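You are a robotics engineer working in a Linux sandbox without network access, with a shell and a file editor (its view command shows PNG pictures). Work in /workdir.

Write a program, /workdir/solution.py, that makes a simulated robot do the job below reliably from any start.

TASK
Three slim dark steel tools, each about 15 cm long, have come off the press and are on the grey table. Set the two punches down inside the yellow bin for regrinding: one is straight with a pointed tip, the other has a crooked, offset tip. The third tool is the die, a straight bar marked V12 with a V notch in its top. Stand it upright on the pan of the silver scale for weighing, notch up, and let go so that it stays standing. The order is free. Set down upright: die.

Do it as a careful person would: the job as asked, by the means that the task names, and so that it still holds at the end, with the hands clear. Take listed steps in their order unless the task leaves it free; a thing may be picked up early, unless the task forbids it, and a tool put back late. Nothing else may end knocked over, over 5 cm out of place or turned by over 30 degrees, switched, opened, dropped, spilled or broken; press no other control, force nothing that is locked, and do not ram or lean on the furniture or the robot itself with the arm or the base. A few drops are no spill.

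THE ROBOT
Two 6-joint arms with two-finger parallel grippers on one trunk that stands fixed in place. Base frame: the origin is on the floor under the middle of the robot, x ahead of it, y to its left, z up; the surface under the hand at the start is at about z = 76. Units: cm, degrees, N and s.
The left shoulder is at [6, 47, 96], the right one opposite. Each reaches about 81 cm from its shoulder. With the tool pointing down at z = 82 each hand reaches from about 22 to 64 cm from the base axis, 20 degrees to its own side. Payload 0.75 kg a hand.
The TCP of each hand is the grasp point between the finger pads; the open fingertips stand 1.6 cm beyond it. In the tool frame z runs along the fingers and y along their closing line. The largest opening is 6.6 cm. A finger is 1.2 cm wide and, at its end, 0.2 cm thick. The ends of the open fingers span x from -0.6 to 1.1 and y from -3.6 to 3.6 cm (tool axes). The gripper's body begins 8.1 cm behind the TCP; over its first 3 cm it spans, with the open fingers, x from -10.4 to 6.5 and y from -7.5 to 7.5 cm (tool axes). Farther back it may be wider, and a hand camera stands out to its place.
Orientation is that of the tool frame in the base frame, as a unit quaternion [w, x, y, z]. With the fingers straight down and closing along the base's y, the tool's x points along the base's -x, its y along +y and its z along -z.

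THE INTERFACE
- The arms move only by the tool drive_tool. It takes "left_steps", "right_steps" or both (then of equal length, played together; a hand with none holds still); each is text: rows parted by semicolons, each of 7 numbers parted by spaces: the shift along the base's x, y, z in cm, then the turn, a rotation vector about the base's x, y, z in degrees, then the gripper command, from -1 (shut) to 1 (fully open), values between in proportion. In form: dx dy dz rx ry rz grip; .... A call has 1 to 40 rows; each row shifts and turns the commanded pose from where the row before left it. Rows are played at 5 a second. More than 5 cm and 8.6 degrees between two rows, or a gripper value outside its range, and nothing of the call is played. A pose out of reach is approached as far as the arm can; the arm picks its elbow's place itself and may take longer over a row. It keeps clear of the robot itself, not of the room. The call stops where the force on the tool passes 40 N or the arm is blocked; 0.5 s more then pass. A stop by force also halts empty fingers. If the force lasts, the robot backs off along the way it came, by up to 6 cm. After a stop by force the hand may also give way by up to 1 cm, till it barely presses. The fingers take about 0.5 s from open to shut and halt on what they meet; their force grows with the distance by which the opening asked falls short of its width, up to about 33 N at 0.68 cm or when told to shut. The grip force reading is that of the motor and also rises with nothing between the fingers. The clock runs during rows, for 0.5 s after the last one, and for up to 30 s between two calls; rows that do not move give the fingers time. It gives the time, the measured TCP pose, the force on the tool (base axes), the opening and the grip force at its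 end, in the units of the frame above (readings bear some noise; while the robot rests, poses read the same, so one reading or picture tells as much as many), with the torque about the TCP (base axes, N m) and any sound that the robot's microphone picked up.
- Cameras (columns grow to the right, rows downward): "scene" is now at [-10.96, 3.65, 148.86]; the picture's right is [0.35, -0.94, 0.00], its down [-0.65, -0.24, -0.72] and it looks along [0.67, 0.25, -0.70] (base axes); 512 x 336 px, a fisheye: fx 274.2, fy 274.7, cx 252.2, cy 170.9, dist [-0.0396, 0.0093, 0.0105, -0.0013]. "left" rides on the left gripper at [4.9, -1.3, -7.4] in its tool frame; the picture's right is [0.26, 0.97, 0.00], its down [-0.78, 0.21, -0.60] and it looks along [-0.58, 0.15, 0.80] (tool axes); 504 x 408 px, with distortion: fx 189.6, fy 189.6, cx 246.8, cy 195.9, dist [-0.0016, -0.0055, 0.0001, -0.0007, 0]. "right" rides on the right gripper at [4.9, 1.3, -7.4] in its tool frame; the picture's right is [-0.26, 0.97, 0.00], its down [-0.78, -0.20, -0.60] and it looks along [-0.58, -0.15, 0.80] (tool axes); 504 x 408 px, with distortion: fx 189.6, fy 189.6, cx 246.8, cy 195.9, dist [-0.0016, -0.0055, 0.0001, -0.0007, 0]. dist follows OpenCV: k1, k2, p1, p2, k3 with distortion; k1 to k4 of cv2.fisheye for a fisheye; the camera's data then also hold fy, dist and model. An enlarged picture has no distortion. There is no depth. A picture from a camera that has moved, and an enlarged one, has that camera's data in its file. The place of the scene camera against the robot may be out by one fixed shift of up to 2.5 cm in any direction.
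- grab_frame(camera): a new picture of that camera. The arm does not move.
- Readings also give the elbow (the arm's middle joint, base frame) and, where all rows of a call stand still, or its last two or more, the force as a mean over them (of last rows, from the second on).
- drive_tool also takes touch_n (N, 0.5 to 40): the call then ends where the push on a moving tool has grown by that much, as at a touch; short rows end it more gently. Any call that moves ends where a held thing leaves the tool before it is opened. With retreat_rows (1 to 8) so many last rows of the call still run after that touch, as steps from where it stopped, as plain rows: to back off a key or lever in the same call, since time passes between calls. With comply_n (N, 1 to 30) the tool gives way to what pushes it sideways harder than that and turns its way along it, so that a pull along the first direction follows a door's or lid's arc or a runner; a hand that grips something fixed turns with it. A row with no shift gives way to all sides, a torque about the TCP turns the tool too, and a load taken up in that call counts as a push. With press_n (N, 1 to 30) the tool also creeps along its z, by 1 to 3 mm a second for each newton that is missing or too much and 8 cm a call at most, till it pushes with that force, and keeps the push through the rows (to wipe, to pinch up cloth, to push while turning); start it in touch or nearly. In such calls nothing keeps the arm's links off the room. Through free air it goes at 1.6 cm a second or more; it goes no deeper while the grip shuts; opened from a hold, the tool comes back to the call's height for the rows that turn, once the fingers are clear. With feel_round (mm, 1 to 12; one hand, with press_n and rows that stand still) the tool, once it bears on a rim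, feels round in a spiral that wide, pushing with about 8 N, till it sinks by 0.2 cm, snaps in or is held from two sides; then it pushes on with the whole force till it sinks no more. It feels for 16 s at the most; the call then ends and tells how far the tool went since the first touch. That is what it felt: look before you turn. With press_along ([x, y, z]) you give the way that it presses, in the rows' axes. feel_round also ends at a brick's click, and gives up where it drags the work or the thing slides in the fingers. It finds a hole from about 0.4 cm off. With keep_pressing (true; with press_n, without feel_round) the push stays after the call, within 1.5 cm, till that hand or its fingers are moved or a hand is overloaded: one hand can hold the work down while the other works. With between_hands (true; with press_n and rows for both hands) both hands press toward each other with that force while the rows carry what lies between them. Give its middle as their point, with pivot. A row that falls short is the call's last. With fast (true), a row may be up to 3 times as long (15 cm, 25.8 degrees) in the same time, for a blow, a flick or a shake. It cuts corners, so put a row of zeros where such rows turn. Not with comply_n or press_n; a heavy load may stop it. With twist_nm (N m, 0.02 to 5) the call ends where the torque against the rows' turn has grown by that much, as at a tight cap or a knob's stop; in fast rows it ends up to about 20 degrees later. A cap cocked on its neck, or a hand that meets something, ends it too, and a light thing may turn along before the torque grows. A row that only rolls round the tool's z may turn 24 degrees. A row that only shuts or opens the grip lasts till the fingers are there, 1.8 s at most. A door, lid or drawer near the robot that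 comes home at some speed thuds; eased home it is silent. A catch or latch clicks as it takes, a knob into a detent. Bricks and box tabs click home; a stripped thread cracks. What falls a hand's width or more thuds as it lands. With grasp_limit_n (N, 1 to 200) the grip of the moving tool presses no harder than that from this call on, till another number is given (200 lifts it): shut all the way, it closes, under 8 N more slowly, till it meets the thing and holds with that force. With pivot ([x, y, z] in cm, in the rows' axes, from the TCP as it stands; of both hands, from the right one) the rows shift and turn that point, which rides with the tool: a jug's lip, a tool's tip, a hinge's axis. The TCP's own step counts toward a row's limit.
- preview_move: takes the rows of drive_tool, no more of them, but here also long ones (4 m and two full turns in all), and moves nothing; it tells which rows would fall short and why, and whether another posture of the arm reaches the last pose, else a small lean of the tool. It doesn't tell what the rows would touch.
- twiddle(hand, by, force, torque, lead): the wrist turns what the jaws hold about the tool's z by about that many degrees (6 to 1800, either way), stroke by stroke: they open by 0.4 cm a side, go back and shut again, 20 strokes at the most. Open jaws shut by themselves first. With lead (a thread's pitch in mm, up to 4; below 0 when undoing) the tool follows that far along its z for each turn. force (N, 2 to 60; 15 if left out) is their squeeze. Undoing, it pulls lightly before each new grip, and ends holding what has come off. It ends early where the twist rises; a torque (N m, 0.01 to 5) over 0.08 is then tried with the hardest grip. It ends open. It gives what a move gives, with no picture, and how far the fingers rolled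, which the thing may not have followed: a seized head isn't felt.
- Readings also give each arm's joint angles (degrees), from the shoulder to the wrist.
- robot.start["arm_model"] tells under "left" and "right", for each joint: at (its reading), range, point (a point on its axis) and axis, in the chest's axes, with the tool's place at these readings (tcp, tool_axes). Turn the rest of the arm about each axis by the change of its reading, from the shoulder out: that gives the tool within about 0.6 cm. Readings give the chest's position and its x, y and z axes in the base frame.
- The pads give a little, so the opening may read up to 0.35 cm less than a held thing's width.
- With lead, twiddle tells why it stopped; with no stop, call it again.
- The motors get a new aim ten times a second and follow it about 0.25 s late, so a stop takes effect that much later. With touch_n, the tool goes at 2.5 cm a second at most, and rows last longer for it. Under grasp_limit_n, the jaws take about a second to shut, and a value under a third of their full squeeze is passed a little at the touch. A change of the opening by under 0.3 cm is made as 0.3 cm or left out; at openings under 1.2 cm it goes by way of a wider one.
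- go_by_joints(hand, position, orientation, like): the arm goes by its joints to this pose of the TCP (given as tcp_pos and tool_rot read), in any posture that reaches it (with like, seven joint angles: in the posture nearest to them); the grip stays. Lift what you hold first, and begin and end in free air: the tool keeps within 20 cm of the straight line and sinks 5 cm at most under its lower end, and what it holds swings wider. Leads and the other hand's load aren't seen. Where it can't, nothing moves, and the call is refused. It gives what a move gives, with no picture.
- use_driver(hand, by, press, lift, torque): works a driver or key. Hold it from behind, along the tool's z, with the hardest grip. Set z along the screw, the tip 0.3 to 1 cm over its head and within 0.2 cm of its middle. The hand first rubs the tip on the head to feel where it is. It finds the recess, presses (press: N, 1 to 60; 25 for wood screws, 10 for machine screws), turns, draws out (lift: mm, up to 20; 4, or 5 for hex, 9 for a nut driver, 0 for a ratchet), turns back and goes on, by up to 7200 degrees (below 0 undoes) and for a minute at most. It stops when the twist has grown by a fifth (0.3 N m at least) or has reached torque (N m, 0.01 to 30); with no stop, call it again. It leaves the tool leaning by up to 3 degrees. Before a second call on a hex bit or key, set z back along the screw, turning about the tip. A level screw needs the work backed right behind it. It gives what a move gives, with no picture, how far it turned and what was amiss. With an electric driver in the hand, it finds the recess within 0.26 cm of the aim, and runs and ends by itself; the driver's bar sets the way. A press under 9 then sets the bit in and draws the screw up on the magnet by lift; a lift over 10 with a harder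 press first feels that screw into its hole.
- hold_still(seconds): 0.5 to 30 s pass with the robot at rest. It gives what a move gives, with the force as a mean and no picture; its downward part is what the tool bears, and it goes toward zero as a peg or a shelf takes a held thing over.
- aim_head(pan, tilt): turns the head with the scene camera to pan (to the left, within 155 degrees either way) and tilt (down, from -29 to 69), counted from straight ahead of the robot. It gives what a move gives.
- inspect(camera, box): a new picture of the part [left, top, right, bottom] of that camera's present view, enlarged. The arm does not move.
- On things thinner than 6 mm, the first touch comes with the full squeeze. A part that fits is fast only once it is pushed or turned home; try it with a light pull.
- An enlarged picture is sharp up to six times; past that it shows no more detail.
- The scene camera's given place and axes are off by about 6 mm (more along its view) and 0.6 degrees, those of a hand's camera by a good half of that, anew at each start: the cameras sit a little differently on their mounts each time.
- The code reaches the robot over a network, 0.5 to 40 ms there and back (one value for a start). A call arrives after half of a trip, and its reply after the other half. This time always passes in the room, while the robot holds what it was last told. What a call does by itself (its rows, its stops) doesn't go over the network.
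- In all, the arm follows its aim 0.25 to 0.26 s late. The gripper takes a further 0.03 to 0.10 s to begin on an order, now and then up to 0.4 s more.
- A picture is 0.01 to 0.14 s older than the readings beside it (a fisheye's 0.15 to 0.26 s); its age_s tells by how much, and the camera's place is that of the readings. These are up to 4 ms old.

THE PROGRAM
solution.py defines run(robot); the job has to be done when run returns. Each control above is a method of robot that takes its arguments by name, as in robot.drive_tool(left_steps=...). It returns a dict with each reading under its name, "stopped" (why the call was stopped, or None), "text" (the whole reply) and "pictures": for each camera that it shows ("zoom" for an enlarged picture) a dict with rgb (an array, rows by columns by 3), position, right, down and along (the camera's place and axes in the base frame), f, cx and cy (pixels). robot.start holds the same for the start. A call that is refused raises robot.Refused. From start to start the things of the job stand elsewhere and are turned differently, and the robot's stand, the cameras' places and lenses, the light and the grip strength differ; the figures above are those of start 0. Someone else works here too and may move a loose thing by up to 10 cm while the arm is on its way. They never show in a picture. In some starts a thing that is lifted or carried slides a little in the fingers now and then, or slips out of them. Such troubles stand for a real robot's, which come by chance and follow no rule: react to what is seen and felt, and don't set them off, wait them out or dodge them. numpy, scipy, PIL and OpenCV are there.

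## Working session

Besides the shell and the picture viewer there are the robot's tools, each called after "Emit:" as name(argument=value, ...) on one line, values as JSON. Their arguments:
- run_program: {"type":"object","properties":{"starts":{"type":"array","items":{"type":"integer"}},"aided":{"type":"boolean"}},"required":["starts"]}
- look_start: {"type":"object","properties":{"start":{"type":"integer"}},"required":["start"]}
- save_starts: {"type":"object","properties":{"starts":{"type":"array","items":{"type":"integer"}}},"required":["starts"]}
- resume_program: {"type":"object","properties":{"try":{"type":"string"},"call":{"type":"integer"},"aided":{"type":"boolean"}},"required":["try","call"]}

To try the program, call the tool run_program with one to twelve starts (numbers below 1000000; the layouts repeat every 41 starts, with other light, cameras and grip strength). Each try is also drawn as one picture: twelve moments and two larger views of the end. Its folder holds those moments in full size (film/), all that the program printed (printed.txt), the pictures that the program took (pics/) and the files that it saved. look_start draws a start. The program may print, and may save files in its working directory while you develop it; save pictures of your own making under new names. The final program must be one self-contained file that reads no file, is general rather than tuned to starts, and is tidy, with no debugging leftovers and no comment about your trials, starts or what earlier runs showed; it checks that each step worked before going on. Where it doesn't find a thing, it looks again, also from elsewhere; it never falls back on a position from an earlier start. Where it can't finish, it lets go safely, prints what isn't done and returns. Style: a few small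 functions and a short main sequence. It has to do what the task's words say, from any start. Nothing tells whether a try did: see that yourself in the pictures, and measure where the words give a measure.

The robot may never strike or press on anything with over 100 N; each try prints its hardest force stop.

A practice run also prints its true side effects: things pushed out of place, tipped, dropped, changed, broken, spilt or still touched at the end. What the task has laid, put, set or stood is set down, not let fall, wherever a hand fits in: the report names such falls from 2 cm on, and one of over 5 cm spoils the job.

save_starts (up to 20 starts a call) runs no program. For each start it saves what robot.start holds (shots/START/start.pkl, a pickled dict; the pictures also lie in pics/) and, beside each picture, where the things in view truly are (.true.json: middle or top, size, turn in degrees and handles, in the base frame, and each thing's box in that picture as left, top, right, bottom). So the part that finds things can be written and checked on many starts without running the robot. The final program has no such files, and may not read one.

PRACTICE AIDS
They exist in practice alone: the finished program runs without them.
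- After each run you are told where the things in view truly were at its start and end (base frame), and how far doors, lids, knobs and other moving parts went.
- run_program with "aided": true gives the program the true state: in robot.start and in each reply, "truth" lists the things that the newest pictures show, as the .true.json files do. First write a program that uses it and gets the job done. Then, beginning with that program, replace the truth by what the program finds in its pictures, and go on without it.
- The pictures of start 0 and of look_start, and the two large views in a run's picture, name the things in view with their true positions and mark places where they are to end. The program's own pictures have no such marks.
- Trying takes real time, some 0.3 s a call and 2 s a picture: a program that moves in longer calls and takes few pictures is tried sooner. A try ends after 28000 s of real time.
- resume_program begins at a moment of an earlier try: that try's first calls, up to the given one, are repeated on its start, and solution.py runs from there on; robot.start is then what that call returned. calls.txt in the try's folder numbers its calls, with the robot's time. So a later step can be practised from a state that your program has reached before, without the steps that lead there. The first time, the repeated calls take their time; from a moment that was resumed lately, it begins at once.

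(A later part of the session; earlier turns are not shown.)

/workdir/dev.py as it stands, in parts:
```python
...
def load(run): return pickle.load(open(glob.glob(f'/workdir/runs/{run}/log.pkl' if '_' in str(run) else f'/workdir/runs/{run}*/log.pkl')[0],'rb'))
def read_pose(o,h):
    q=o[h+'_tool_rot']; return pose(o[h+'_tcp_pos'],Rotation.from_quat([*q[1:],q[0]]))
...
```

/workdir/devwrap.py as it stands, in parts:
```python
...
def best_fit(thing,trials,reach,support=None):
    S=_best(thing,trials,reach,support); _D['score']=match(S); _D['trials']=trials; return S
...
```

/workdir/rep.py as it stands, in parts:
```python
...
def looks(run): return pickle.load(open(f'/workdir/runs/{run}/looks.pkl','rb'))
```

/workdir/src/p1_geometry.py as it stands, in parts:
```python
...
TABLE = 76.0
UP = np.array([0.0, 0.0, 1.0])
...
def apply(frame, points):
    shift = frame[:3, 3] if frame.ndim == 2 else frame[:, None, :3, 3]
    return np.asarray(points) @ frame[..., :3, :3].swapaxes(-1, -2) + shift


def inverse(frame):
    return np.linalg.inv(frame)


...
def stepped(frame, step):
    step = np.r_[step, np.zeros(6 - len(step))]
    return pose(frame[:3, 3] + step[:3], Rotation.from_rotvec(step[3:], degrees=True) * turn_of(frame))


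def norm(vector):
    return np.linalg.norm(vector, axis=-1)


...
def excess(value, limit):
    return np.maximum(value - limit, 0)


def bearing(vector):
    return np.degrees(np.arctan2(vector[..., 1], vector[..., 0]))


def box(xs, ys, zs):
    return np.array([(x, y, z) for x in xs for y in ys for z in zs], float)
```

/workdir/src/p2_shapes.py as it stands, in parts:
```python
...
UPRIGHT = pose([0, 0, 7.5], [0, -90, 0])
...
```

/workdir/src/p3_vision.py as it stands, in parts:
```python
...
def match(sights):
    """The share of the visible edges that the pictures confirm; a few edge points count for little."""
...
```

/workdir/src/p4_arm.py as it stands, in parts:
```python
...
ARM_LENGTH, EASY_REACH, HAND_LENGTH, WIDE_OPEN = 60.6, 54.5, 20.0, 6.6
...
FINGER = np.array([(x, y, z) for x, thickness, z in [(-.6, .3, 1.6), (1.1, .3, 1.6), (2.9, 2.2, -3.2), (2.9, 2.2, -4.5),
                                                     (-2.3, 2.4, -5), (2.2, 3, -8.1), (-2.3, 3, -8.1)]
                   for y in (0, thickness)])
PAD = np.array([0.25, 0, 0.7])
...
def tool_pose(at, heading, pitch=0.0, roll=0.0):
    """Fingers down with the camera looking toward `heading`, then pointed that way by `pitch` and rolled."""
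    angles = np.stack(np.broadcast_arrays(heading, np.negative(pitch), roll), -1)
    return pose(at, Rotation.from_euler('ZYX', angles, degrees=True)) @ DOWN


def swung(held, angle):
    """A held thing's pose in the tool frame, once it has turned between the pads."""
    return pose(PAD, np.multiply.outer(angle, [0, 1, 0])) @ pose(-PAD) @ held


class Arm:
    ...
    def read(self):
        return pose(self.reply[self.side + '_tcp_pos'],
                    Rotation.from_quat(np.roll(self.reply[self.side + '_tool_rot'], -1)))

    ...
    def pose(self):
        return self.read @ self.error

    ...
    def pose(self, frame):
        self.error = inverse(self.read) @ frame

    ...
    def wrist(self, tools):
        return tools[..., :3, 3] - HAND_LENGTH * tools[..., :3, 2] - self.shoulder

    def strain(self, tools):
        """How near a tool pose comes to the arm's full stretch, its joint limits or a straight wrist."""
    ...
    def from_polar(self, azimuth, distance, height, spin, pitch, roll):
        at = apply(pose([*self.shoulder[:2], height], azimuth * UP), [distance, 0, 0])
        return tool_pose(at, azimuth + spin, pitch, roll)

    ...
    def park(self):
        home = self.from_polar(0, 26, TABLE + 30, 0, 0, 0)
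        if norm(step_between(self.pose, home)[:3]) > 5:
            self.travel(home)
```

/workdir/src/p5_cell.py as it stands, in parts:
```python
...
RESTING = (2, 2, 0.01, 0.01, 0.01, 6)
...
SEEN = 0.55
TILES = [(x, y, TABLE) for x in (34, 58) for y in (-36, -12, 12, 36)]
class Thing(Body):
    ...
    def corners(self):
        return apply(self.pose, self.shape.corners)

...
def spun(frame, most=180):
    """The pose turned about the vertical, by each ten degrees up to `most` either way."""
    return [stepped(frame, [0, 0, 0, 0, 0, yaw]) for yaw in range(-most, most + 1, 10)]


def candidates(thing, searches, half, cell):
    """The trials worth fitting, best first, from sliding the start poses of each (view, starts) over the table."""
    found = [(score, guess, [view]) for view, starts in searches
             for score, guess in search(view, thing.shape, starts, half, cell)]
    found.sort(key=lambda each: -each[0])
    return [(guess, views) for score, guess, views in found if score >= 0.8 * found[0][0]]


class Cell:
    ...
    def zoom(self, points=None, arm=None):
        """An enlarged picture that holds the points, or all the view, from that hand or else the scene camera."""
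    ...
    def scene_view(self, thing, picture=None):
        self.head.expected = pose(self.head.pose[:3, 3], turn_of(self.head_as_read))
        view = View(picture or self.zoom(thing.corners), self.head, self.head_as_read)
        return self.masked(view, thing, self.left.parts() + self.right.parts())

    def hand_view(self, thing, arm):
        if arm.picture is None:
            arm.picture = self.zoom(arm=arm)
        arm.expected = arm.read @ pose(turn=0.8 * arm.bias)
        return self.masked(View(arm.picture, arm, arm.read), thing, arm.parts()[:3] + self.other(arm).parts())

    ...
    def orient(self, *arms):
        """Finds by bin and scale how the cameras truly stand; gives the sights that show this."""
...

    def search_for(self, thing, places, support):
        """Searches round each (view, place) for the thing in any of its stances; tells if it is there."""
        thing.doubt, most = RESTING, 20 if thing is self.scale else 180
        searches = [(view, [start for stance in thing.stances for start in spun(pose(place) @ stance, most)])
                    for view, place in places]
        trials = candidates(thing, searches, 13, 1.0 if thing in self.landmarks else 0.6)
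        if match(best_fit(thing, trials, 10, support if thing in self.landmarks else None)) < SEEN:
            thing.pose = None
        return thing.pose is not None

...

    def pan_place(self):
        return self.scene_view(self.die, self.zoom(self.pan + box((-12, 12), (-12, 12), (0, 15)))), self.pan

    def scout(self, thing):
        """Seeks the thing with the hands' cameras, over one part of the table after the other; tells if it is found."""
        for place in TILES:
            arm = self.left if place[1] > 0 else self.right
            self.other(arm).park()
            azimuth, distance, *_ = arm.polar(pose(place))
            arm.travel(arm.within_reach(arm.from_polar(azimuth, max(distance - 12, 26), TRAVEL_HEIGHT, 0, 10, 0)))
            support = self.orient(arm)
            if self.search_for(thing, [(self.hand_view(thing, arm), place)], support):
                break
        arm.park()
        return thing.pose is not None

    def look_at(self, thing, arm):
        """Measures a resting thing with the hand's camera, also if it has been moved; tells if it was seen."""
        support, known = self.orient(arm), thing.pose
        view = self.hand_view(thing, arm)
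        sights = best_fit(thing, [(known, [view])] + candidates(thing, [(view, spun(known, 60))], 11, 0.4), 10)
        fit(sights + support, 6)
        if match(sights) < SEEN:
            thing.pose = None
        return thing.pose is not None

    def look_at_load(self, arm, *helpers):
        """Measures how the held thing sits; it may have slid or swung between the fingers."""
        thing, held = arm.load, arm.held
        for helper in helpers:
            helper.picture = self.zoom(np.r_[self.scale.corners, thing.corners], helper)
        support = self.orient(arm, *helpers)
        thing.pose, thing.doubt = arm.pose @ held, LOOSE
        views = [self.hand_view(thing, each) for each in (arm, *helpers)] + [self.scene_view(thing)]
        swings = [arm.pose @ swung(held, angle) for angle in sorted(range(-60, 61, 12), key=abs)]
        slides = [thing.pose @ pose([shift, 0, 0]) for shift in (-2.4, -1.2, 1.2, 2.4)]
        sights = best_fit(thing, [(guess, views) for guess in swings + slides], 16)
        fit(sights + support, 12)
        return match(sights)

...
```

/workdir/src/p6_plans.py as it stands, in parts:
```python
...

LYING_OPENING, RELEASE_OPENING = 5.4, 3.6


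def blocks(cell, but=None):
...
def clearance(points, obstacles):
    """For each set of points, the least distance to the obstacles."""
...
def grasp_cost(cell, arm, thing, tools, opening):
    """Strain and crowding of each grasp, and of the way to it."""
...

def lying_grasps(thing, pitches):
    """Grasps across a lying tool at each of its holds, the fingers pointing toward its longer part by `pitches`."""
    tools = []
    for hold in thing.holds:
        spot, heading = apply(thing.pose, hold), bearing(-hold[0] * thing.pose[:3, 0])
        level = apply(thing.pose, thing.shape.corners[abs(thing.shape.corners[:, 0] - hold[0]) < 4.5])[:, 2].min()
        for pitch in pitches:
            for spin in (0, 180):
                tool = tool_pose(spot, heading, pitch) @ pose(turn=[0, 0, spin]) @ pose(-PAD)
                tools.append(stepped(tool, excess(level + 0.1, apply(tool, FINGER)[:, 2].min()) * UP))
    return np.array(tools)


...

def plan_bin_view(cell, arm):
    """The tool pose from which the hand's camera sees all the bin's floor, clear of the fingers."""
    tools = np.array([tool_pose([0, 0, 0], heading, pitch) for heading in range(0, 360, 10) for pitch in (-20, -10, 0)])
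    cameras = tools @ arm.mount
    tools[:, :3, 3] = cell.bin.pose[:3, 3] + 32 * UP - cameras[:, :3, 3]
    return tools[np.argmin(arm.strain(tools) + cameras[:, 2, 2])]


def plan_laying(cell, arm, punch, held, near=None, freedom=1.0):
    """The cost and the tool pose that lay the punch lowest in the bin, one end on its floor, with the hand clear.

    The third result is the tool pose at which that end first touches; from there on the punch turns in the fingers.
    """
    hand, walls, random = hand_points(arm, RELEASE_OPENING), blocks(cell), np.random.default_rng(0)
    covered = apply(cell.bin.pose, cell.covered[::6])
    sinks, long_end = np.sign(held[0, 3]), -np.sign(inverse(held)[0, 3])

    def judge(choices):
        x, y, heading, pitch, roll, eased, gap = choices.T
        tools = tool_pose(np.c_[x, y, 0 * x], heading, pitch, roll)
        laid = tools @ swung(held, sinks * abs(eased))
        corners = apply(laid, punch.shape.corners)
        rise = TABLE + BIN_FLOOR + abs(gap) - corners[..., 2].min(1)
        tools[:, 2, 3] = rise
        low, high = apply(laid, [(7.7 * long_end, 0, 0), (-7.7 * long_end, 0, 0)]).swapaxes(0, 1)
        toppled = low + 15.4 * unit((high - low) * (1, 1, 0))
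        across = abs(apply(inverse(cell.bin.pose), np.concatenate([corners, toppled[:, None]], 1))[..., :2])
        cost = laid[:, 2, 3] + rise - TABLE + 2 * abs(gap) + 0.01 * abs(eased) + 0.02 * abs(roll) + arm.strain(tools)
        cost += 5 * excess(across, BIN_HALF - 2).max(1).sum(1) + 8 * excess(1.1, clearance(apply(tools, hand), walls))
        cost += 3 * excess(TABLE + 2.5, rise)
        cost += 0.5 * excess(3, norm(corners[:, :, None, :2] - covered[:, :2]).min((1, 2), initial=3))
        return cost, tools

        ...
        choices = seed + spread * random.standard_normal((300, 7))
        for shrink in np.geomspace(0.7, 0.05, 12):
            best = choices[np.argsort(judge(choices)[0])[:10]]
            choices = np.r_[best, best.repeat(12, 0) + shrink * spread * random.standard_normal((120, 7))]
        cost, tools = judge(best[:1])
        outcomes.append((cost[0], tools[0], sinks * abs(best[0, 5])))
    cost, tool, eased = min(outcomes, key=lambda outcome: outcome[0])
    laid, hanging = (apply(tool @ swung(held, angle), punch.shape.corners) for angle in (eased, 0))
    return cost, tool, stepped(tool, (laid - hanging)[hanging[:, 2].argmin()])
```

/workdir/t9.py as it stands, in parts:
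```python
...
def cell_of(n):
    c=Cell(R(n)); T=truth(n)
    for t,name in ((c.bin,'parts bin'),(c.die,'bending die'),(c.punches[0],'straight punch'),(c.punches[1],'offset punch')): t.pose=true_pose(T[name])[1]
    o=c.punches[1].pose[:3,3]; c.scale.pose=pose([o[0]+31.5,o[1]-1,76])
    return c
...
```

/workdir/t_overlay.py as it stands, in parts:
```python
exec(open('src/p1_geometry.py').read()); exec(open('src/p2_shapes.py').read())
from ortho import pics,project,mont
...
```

```bash
cd /workdir && cat mont.py | head -20; ls runs/014_start3/o0[3-7]* runs/014_start10/o1[012]* runs/014_start11/o1[01]*; python3 - <<'E'
import cv2,numpy as np
a=[cv2.imread(f'runs/014_start3/{n}')[:,:512] for n in ('o033_look_at.jpg','o051_look_at.jpg','o056_look_at.jpg')]
b=cv2.imread('runs/014_start10/o108_look_at_load.jpg'); c=cv2.imread('runs/014_start10/o102_look_at_load.jpg')
cv2.imwrite('v/a.png',np.vstack([np.hstack(a)[:420],np.hstack([c[:,:512],b[:,:1024]])]))
E
grep -v '  orient' runs/014_start11/dbg.txt | sed -n '/^\[ 9[6-9]/,/^\[12[0-2]/p' | cut -c1-230
```

```text
import cv2,numpy as np,sys
def mont(ims,cols,name,scale=1):
    h=max(i.shape[0] for i in ims); w=max(i.shape[1] for i in ims)
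    rows=(len(ims)+cols-1)//cols
    M=np.zeros((rows*h,cols*w,3),np.uint8)
    for k,i in enumerate(ims):
        if i.ndim==2: i=cv2.cvtColor(i,cv2.COLOR_GRAY2BGR)
        M[k//cols*h:k//cols*h+i.shape[0],k%cols*w:k%cols*w+i.shape[1]]=i
    if scale!=1: M=cv2.resize(M,None,fx=scale,fy=scale,interpolation=cv2.INTER_CUBIC if scale>1 else cv2.INTER_AREA)
    cv2.imwrite(name,M)
runs/014_start10/o102_look_at_load.jpg
runs/014_start10/o108_look_at_load.jpg
runs/014_start10/o114_look_at_load.jpg
runs/014_start10/o120_look_at_load.jpg
runs/014_start10/o125_look_at_load.jpg
runs/014_start11/o101_look_at_load.jpg
runs/014_start11/o110_look_at_load.jpg
runs/014_start11/o118_look_in_bin.jpg
runs/014_start3/o033_look_at.jpg
runs/014_start3/o051_look_at.jpg
runs/014_start3/o056_look_at.jpg
runs/014_start3/o072_look_at_load.jpg
[ 96 129.4]     l 9 d [ -0.2   1.8 -13.2   2.1  11.7   6.8] at [36.3  6.4 88.6] q [72.  4. 74. 73.] F [ 3. -4.  3.] w 2.34 22.5  
[ 97 130.4]     l 2 d [-0.   0.2 -0.9  0.4  0.5 -0.2] at [36.3  6.7 87.6] q [73.  4. 73. 73.] F [ 1. -2.  3.] w 2.34 22.7  
[101 130.4] look_at_load 0.70 0.71 [0.56, 0.68] straight punch at [38.5  7.4 84.7] az -163 lean 54.4 low 79.54 | TRUE [38.3, 7.0, 84.6] yaw -164.0 tilt 125 low 79.5 [ 0.1 -0.1  0.8  1.1 -2.7 -4.7] 1.7s
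[102 136.9]     l 20 d [-2.  -0.8 -6.9  0.9 -3.7  8.7] at [34.9  6.1 81.4] q [80. -0. 61. 86.] F [ 8. -7. 10.] w 2.34 23.3  
[103 137.9]     l 2 d [-0.5 -0.2 -0.5 -0.3  0.5 -0.1] at [34.9  6.  81.4] q [80. -0. 60. 86.] F [ 9. -8. 19.] w 2.34 23.4  
[104 138.8]     l 2 d [-0.5 -0.1 -0.5  0.1  0.6  0.2] at [34.9  6.  81.4] q [80. -0. 60. 86.] F [11. -4. 22.] w 2.34 23.1  
[105 139.7]     l 2 d [-0.4 -0.1 -0.5  0.2  0.7  0.4] at [34.8  6.  81.4] q [80.  0. 60. 85.] F [ 6.  6. 25.] w 2.34 22.8  
[106 140.6]     l 2 d [-0.4 -0.1 -0.5  0.2  0.6  0.5] at [34.8  6.  81.4] q [80.  0. 60. 85.] F [10.  4. 31.] w 2.34 23.5  
[110 140.6] look_at_load 0.70 0.62 [0.67, 0.52] straight punch at [37.5  7.3 78.6] az -155 lean 73.9 low 75.67 | TRUE [37.1, 6.5, 79.3] yaw -150.0 tilt 106 low 76.4 [ 0.2  0.1  0.1  1.6 -3.  -5.6] 1.5s
[110 140.6] >> let_go left  
[111 143.5]     l 3 d [0. 0. 0. 0. 0. 0.] at [34.8  5.9 81.4] q [80.  0. 60. 85.] F [-2. 21. 25.] w 3.64 0.0  
[112 145.0]     l 5 d [ 0.   0.1  4.   0.2 -0.2  0.1] at [32.8  5.9 81.5] q [80.  2. 64. 88.] F [-3.  7. -6.] w 3.64 0.0  
[113 146.9]     l 7 d [ 0.   0.  19.3 -3.1 -2.1  0. ] at [ 33.   5. 100.] q [60.  2. 91. 89.] F [-2.  2. -9.] w 3.64 0.1  
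[113 146.9] >> punch_in_bin  straight punch
[114 148.2]     l 3 d [0. 0. 0. 0. 0. 0.] at [ 33.    5.  100.2] q [60.  2. 91. 89.] F [-0.  1. -9.] w 6.6 0.0  
[115 150.5]     l 8 d [  3.4   3.6  -0.9 -10.7  19.4  12.1] at [ 36.4   8.6 101. ] q [65. 23. 89. 88.] F [ 9. -9.  7.] w 6.6 0.1  
[118 150.5] look_in_bin 26.75
[118 150.5] >> pick  right offset punch  
[119 163.2]     l 35 d [ -4.4  38.2   5.    0.1 -17.6 -42.2] at [ 32.1  46.9 106.1] q [106.   1.  94.   4.] F [14. -1.  6.] w 6.6 0.1  
[120 164.5]     r 3 d [0. 0. 0. 0. 0. 0.] at [ 32.1 -47.2 108.1] q [105.  -1.  93.   3.] F [2. 1. 2.] w 5.36 0.0  
```

View /workdir/v/a.png

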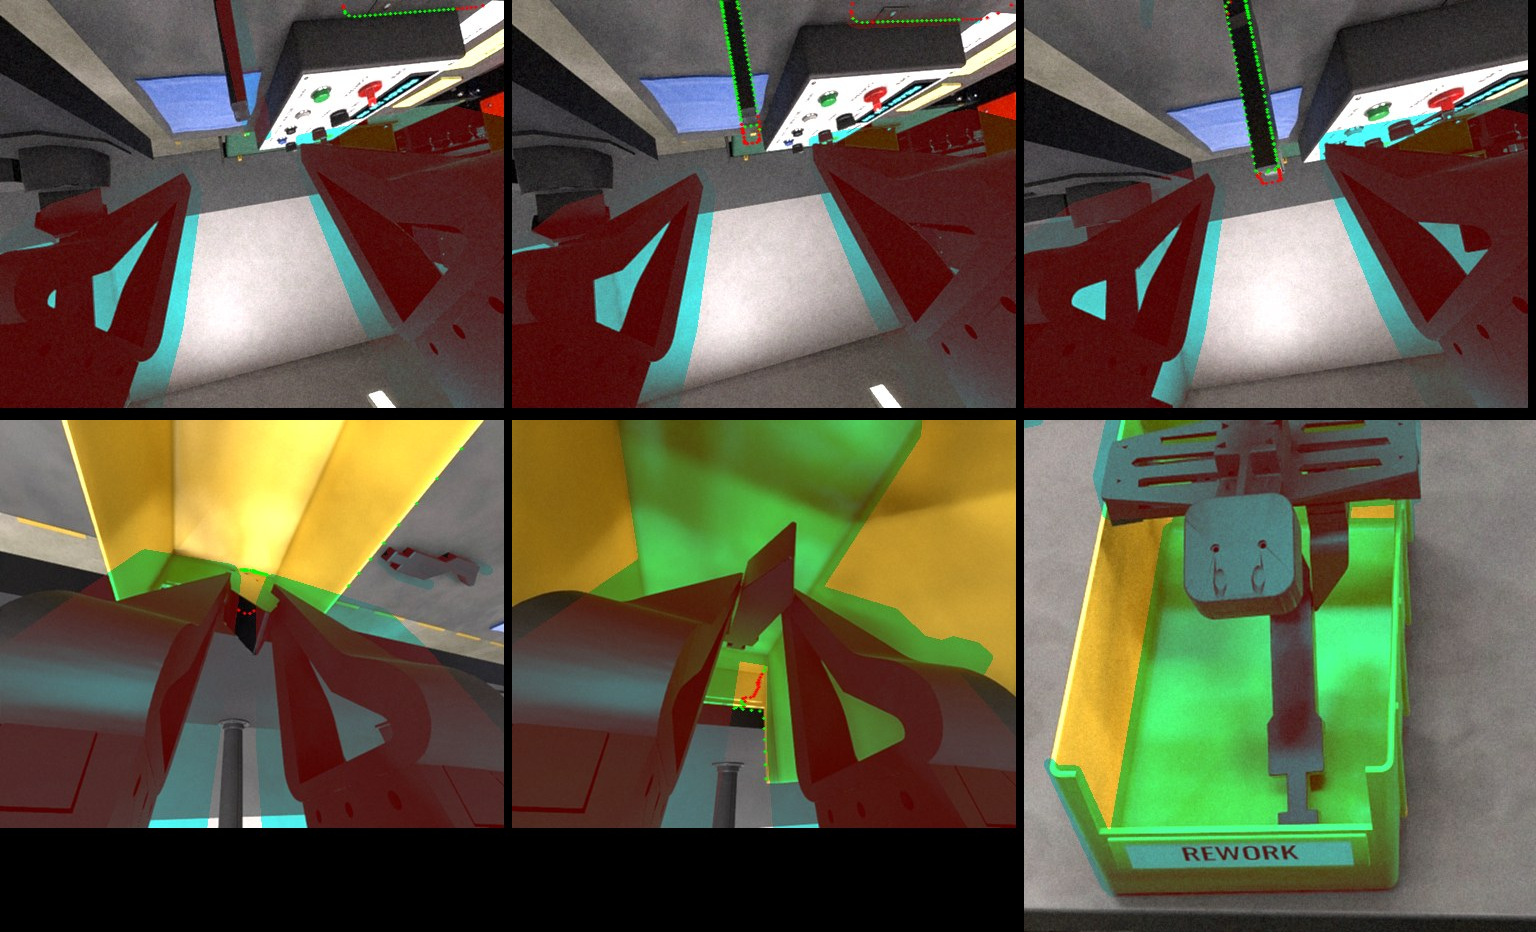

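```bash
cd /workdir && cat > t14.py <<'E'
from rep import *
import sys
# hold actually measured at first look_at_load vs the hold assumed at pick
for run in sys.argv[1:]:
    K=looks(run); L=load(run); s=run[4:]+' '
    prev=None
    for i,k in enumerate(K):
        if k['name']=='look_at_load' and K[i-1]['name']=='look_at':
            out=[]
            for kk in (k,K[i+1]):
                rep,err,_,l,_=kk['arms'][k['args'][0]]
                if not l: continue
                P=read_pose(rep,k['args'][0])@err; H=inverse(P)@kk['things'][l][0]
                out.append(str(np.round(apply(inverse(H),PAD),1))+' %.0f'%np.degrees(np.arccos(-H[2,0])))
            s+=' | '+l[:3]+' '+' -> '.join(out)+' w%.1f'%rep[k['args'][0]+'_grip_width']
    print(s)
E
python3 t14.py $(cd runs; ls -d 014_* 013_start0 013_start5 013_start9)
```

```text
start0  | die [ 4.4 -0.4 -0. ] 45 -> [ 4.5 -0.2 -0.1] 44 w1.5 | str [ 3.2 -0.1  0.7] 69 -> [ 3.  -0.1  0.5] 68 w2.3 | off [3.2 0.8 0.7] 70 -> [3.2 1.  0.6] 70 w1.8
start5  | die [ 4.4 -0.4  0. ] 35 -> [ 4.7 -0.2  0.1] 35 w1.5 | str [ 3.3 -0.1  0.5] 70 -> [ 3.3 -0.   0.5] 69 w2.3 | off [3.3 1.  0.5] 62 -> [3.2 1.1 0.5] 63 w1.8
start9  | die [ 4.2 -0.1 -0.3] 45 -> [ 4.  -0.  -0.3] 44 w3.6 | str [ 3.1 -0.   0.6] 70 -> [3.3 0.1 0.6] 61 w2.3 | off [3.3 1.  0.7] 55 -> [3.5 0.9 0.7] 54 w1.8
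start10  | die [ 4.4 -0.4 -0. ] 45 -> [ 4.7 -0.   0. ] 45 w1.5 | str [3.2 0.2 0.2] 70 -> [ 4.2 -0.7  0.1] 21 w2.3 | off [-4.2 -0.6  0.2] 117 -> [-4.2 -0.6 -0. ] 117 w2.8
start11  | die [ 4.3  0.4 -0. ] 45 -> [ 4.3 -0.1  0.4] 45 w1.5 | str [3.3 0.3 1.3] 70 -> [4.1 0.3 1.3] 59 w2.3 | off [-3.8 -0.6  0.7] 118 -> [-4.  -0.8  0.6] 119 w2.8
start13  | die [ 4.2 -0.3 -0. ] 45 -> [ 3.2 -0.2  0. ] 46 w1.5 | str [3.3 0.1 0.5] 62 -> [3.5 0.1 0.7] 62 w2.3 | off [3.3 1.  0.7] 55 -> [3.4 1.  0.6] 49 w1.8
start15  | die [ 4.3  0.3 -0. ] 45 -> [ 3.1  0.5 -0.2] 37 w1.5 | str [3.2 0.1 0.7] 70 -> [ 3.3 -0.   0.7] 70 w2.3 | off [-3.9 -0.5  0.7] 118 -> [-4.  -0.3  0.6] 117 w2.8
start20  | die [ 4.4  0.4 -0.2] 45 -> [ 4.7 -0.  -0.2] 44 w1.5 | str [3.1 0.1 0.6] 70 -> [3.3 0.1 0.5] 51 w2.3 | off [3.4 0.6 0.5] 55 -> [3.4 0.7 0.2] 48 w1.8
start3  | die [4.3 0.4 0.1] 45 -> [4.6 0.4 0.1] 51 w1.5 | str [3.1 0.1 0.9] 70 -> [ 2.9 -0.   0.6] 69 w2.3 | off [-4.  -0.6  0.7] 118 -> [-3.9 -0.6  0.8] 116 w2.8
start6  | die [ 4.3 -0.3 -0.1] 45 -> [ 4.7 -0.5 -0.2] 43 w1.5 | str [ 3.1 -0.1  0.2] 62 -> [ 3.1 -0.1  0.1] 61 w2.3 | off [3.1 0.9 0.6] 70 -> [3.2 1.  0.7] 71 w1.8
start8  | die [4.2 0.5 0. ] 45 -> [ 5.9  0.7 -0.3] 37 w1.5 | str [3.1 0.  0.7] 70 -> [ 3.3 -0.2  0. ] 64 w2.3 | off [3.3 0.9 0.5] 70 -> [3.5 0.6 0.6] 65 w1.8
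```

```bash
cd /workdir && cp -r src /tmp/src_014 && python3 - <<'E'
def rep(a,b):
    global s
    assert s.count(a)==1,(s.count(a),a)
    s=s.replace(a,b)
def between(a,b): return s[s.index(a):s.index(b)]

# ---- arm
s=open('src/p4_arm.py').read()
rep("home = self.from_polar(0, 26, TABLE + 30, 0, 0, 0)","home = self.from_polar(0, 26, TABLE + 30, -45 * self.sign, 0, 0)")
open('src/p4_arm.py','w').write(s)

# ---- cell
s=open('src/p5_cell.py').read()
rep(between('    def search_for(','    def pan_place('),'''    def search_for(self, thing, places, arms=()):
        """Searches round each (view, place) for the thing in any stance, checked by the nearer of those hands."""
        thing.pose, thing.doubt, most = None, RESTING, 20 if thing is self.scale else 180
        support = self.orient(*arms)
        searches = [(view, [start for stance in thing.stances for start in spun(pose(place) @ stance, most)])
                    for view, place in places]
        trials = candidates(thing, searches, 13, 1.0 if thing in self.landmarks else 0.6)
        for thing.pose, views in trials if arms else ():
            nearer = min(arms, key=lambda arm: norm(arm.pose[:3, 3] - thing.middle))
            if views[0].carrier is not nearer:
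                views.append(self.hand_view(thing, nearer))
        if match(best_fit(thing, trials, 10, support)) < SEEN:
            thing.pose = None
        return thing.pose is not None

    def survey(self, *things):
        """Looks table and pan over with the scene camera; a thing that it misses is left without a pose."""
        pictures = [self.zoom(place + box((-19, 19), (-19, 19), (0, 6))) for place in TILES]
        for thing in things:
            thing.pose = None
            places = [(self.scene_view(thing, picture), place) for picture, place in zip(pictures, TILES)]
            if thing is self.die:
                places.append(self.pan_place())
            self.search_for(thing, places, () if thing in self.landmarks else self.arms)

''')
rep('''            support = self.orient(arm)
            if self.search_for(thing, [(self.hand_view(thing, arm), place)], support):''','''            if self.search_for(thing, [(self.hand_view(thing, arm), place)], [arm]):''')
rep(between('    def look_at(','    def look_at_load('),'''    def look_at(self, thing, arm):
        """Measures a resting thing with the hand's camera, also if it has been moved; tells if it was seen."""
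        support, known = self.orient(arm), thing.pose
        from_afar = best_fit(thing, [(known, [self.scene_view(thing)])], 8)
        if match(from_afar) > SEEN:
            support, known = support + from_afar, thing.pose
        view = self.hand_view(thing, arm)
        trials = [(known, [view])] + candidates(thing, [(view, spun(known, 60))], 11, 0.4)
        if match(best_fit(thing, trials, 14, support)) < SEEN:
            thing.pose = None
        return thing.pose is not None

''')
open('src/p5_cell.py','w').write(s)

# ---- plans
s=open('src/p6_plans.py').read()
rep(between('def lying_grasps(','def plan_bin_view('),'''def grasps(thing):
    """Grasps across the tool at each hold, from above or aslant, and how much each is rolled against its flanks."""
    found = []
    for hold in thing.holds:
        spot, flanks = apply(thing.pose, hold), [axis for axis in thing.pose[:3, 1:3].T if abs(axis[2]) < 0.6]
        for across, side, pitch, roll in product(flanks, (1, -1), PITCHES, (0,) if thing.stands else (0, -12, 12)):
            tool = tool_pose(spot, bearing(side * across) - 90, 0, np.degrees(np.arcsin(side * across[2])) + roll)
            tool = tool @ pose(turn=[0, -pitch, 0])
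            lift = excess(thing.corners[:, 2].min() + 0.1, apply(tool, FINGER)[:, 2].min()) + 0.02 * abs(roll)
            found.append((stepped(tool, lift * UP), abs(roll)))
    return (np.array(column) for column in zip(*found))


def plan_standing(arm, held, place):
    """The cost and the tool pose that stand the die at about that place, for a hand that holds it so."""
    shifts = box((-3, -1.5, 0), (-1.5, 0, 1.5), (0,))
    stands = np.array([stand for shift in shifts for stand in spun(pose(place + shift) @ UPRIGHT)])
    tools = stands @ inverse(held)
    costs = arm.strain(tools) + 0.1 * norm(stands[:, :2, 3] - place[:2]) + 0.02 * norm(arm.wrist(tools))
    return costs.min(), tools[costs.argmin()]


''')
rep("LYING_OPENING, RELEASE_OPENING = 5.4, 3.6\n","LYING_OPENING, RELEASE_OPENING = 5.4, 3.6\nPITCHES = (-35, -28, -20, -10, 0, 10, 20, 28, 35, 40, 45)\n")
rep('''    The third result is the tool pose at which that end first touches; from there on the punch turns in the fingers.
''','''    The third result is the tool pose at which that end first touches; from there on the punch turns in the fingers,
    and the fourth is how it then sits in them.
''')
rep("return cost, tool, stepped(tool, (laid - hanging)[hanging[:, 2].argmin()])","return cost, tool, stepped(tool, (laid - hanging)[hanging[:, 2].argmin()]), swung(held, eased)")
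rep("8 * excess(1.1, clearance(apply(tools, hand), walls))","8 * excess(1.4, clearance(apply(tools, hand), walls))")
open('src/p6_plans.py','w').write(s)
s=open('src/p1_geometry.py').read()
rep("import cv2\n","from itertools import product\n\nimport cv2\n")
open('src/p1_geometry.py','w').write(s)
E
cat > t15.py <<'E'
from t9 import *
import sys
for n in map(int,sys.argv[1:]):
    c=cell_of(n); arm=c.right; die=c.die; t0=time.time()
    tools,rolls=grasps(die)
    g=grasp_cost(c,arm,die,tools,WIDE_OPEN); b=0.7*abs(tools[:,:3,1]@die.pose[:3,1])
    p=np.array([plan_standing(arm,inverse(t)@die.pose,c.pan)[0] for t in tools]); tot=g+b+p
    print(n,' | '.join(f'p{PITCHES[i%len(PITCHES)]} g{g[i]:.1f} b{b[i]:.1f} s{p[i]:.1f}' for i in np.argsort(tot)[:4]),'%.1fs'%(time.time()-t0))
E
OMP_NUM_THREADS=1 python3 t15.py $(seq 0 39)
```

```text
0 p45 g0.0 b0.7 s1.4 | p45 g1.1 b0.0 s1.4 | p45 g0.7 b0.7 s1.4 | p40 g0.0 b0.7 s2.6 1.3s
1 p-35 g0.0 b0.0 s1.4 | p45 g0.0 b0.7 s1.1 | p45 g0.0 b0.7 s1.1 | p40 g0.0 b0.7 s1.2 1.1s
2 p45 g0.0 b0.0 s1.1 | p45 g0.0 b0.0 s1.1 | p40 g0.0 b0.0 s1.2 | p40 g0.0 b0.0 s1.2 1.2s
3 p45 g0.0 b0.0 s1.1 | p45 g0.0 b0.0 s1.1 | p40 g0.0 b0.0 s1.2 | p40 g0.0 b0.0 s1.2 1.1s
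4 p45 g0.0 b0.7 s1.1 | p45 g0.0 b0.7 s1.1 | p40 g0.0 b0.7 s1.2 | p40 g0.0 b0.7 s1.2 1.1s
5 p35 g0.5 b0.0 s1.3 | p45 g0.0 b0.7 s1.1 | p-35 g0.5 b0.0 s1.4 | p40 g0.0 b0.7 s1.2 1.2s
6 p40 g0.0 b0.0 s1.1 | p45 g0.0 b0.0 s1.1 | p35 g0.0 b0.0 s1.1 | p-35 g0.0 b0.0 s1.1 1.5s
7 p45 g0.0 b0.7 s1.1 | p45 g0.0 b0.7 s1.1 | p40 g0.0 b0.7 s1.2 | p40 g0.0 b0.7 s1.2 1.3s
8 p45 g0.0 b0.0 s1.3 | p45 g0.0 b0.0 s1.3 | p40 g0.0 b0.0 s1.4 | p40 g0.0 b0.0 s1.4 1.2s
9 p45 g0.0 b0.7 s1.1 | p40 g0.0 b0.7 s1.2 | p35 g0.0 b0.7 s1.3 | p-35 g0.0 b0.7 s1.3 1.4s
10 p45 g0.2 b0.0 s1.1 | p35 g0.0 b0.0 s1.3 | p40 g0.2 b0.0 s1.2 | p-35 g0.0 b0.0 s1.4 1.9s
11 p40 g0.0 b0.0 s1.1 | p45 g0.0 b0.0 s1.1 | p35 g0.0 b0.0 s1.1 | p-35 g0.0 b0.0 s1.1 2.0s
12 p45 g0.0 b0.0 s1.3 | p40 g0.0 b0.0 s1.4 | p35 g0.0 b0.0 s2.2 | p-35 g0.0 b0.0 s2.6 1.4s
13 p45 g0.0 b0.0 s1.1 | p40 g0.0 b0.0 s1.2 | p35 g0.0 b0.0 s1.3 | p-35 g0.0 b0.0 s1.4 1.3s
14 p45 g0.0 b0.7 s1.3 | p40 g0.0 b0.7 s1.4 | p35 g0.3 b0.0 s2.2 | p35 g0.0 b0.7 s2.2 1.4s
15 p45 g0.0 b0.0 s1.3 | p40 g0.0 b0.0 s1.4 | p45 g0.0 b0.7 s1.3 | p40 g0.0 b0.7 s1.4 1.4s
16 p40 g0.0 b0.0 s1.1 | p40 g0.0 b0.0 s1.1 | p45 g0.0 b0.0 s1.1 | p45 g0.0 b0.0 s1.1 1.4s
17 p45 g0.0 b0.0 s1.4 | p40 g0.0 b0.0 s2.6 | p45 g1.0 b0.7 s1.4 | p40 g0.4 b0.7 s2.6 1.6s
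18 p45 g0.0 b0.0 s1.3 | p40 g0.0 b0.0 s1.4 | p45 g0.0 b0.7 s1.3 | p40 g0.0 b0.7 s1.4 1.4s
19 p45 g0.0 b0.0 s1.1 | p40 g0.0 b0.0 s1.2 | p35 g0.0 b0.0 s1.3 | p-35 g0.0 b0.0 s1.3 1.5s
20 p35 g0.1 b0.0 s1.3 | p-35 g0.1 b0.0 s1.4 | p40 g0.4 b0.0 s1.2 | p45 g0.6 b0.0 s1.1 1.5s
21 p45 g0.0 b0.0 s1.4 | p45 g0.0 b0.7 s1.4 | p40 g0.0 b0.0 s2.6 | p40 g0.0 b0.7 s2.6 1.4s
22 p45 g0.0 b0.7 s1.3 | p45 g0.0 b0.7 s1.3 | p40 g0.0 b0.7 s1.4 | p40 g0.0 b0.7 s1.4 1.6s
23 p45 g0.0 b0.0 s1.1 | p40 g0.0 b0.0 s1.2 | p35 g0.0 b0.0 s1.3 | p-35 g0.0 b0.0 s1.4 1.6s
24 p45 g0.0 b0.0 s1.1 | p45 g0.0 b0.0 s1.1 | p40 g0.0 b0.0 s1.2 | p40 g0.0 b0.0 s1.2 1.1s
25 p45 g0.0 b0.0 s1.3 | p40 g0.0 b0.0 s1.4 | p45 g0.0 b0.7 s1.3 | p40 g0.0 b0.7 s1.4 1.3s
26 p45 g0.0 b0.0 s1.3 | p40 g0.0 b0.0 s1.4 | p35 g0.1 b0.0 s2.2 | p-35 g0.1 b0.0 s2.6 1.2s
27 p28 g0.1 b0.0 s1.3 | p-28 g0.1 b0.0 s1.4 | p40 g0.0 b0.7 s1.1 | p40 g0.0 b0.7 s1.1 1.6s
28 p45 g0.0 b0.0 s1.1 | p45 g0.0 b0.0 s1.1 | p40 g0.0 b0.0 s1.2 | p40 g0.0 b0.0 s1.2 1.7s
29 p45 g0.0 b0.0 s1.1 | p40 g0.0 b0.0 s1.2 | p35 g0.0 b0.0 s1.3 | p-35 g0.0 b0.0 s1.3 1.4s
30 p45 g0.0 b0.0 s1.3 | p40 g0.0 b0.0 s1.4 | p45 g0.0 b0.7 s1.3 | p40 g0.0 b0.7 s1.4 1.8s
31 p45 g0.0 b0.0 s1.1 | p40 g0.0 b0.0 s1.2 | p35 g0.0 b0.0 s1.3 | p-35 g0.0 b0.0 s1.3 1.6s
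32 p45 g0.0 b0.0 s1.3 | p45 g0.0 b0.0 s1.3 | p40 g0.0 b0.0 s1.4 | p40 g0.0 b0.0 s1.4 1.5s
33 p45 g0.0 b0.0 s1.3 | p40 g0.0 b0.0 s1.4 | p45 g0.0 b0.7 s1.3 | p40 g0.0 b0.7 s1.4 1.6s
34 p45 g0.3 b0.0 s1.1 | p40 g0.2 b0.0 s1.2 | p35 g0.2 b0.0 s1.3 | p-35 g0.2 b0.0 s1.3 1.5s
35 p45 g0.0 b0.0 s1.1 | p45 g0.0 b0.0 s1.1 | p40 g0.0 b0.0 s1.2 | p40 g0.0 b0.0 s1.2 1.3s
36 p45 g0.0 b0.0 s1.5 | p45 g0.0 b0.7 s1.5 | p45 g0.0 b0.7 s1.5 | p40 g0.0 b0.0 s2.6 1.2s
37 p45 g0.0 b0.7 s1.1 | p40 g0.0 b0.7 s1.2 | p40 g0.0 b0.7 s1.2 | p28 g0.0 b0.0 s1.9 1.5s
38 p45 g0.0 b0.0 s1.1 | p45 g0.0 b0.0 s1.1 | p40 g0.0 b0.0 s1.2 | p40 g0.0 b0.0 s1.2 1.7s
39 p40 g0.0 b0.0 s1.1 | p45 g0.0 b0.0 s1.1 | p35 g0.0 b0.0 s1.1 | p-35 g0.0 b0.0 s1.1 1.7s
```

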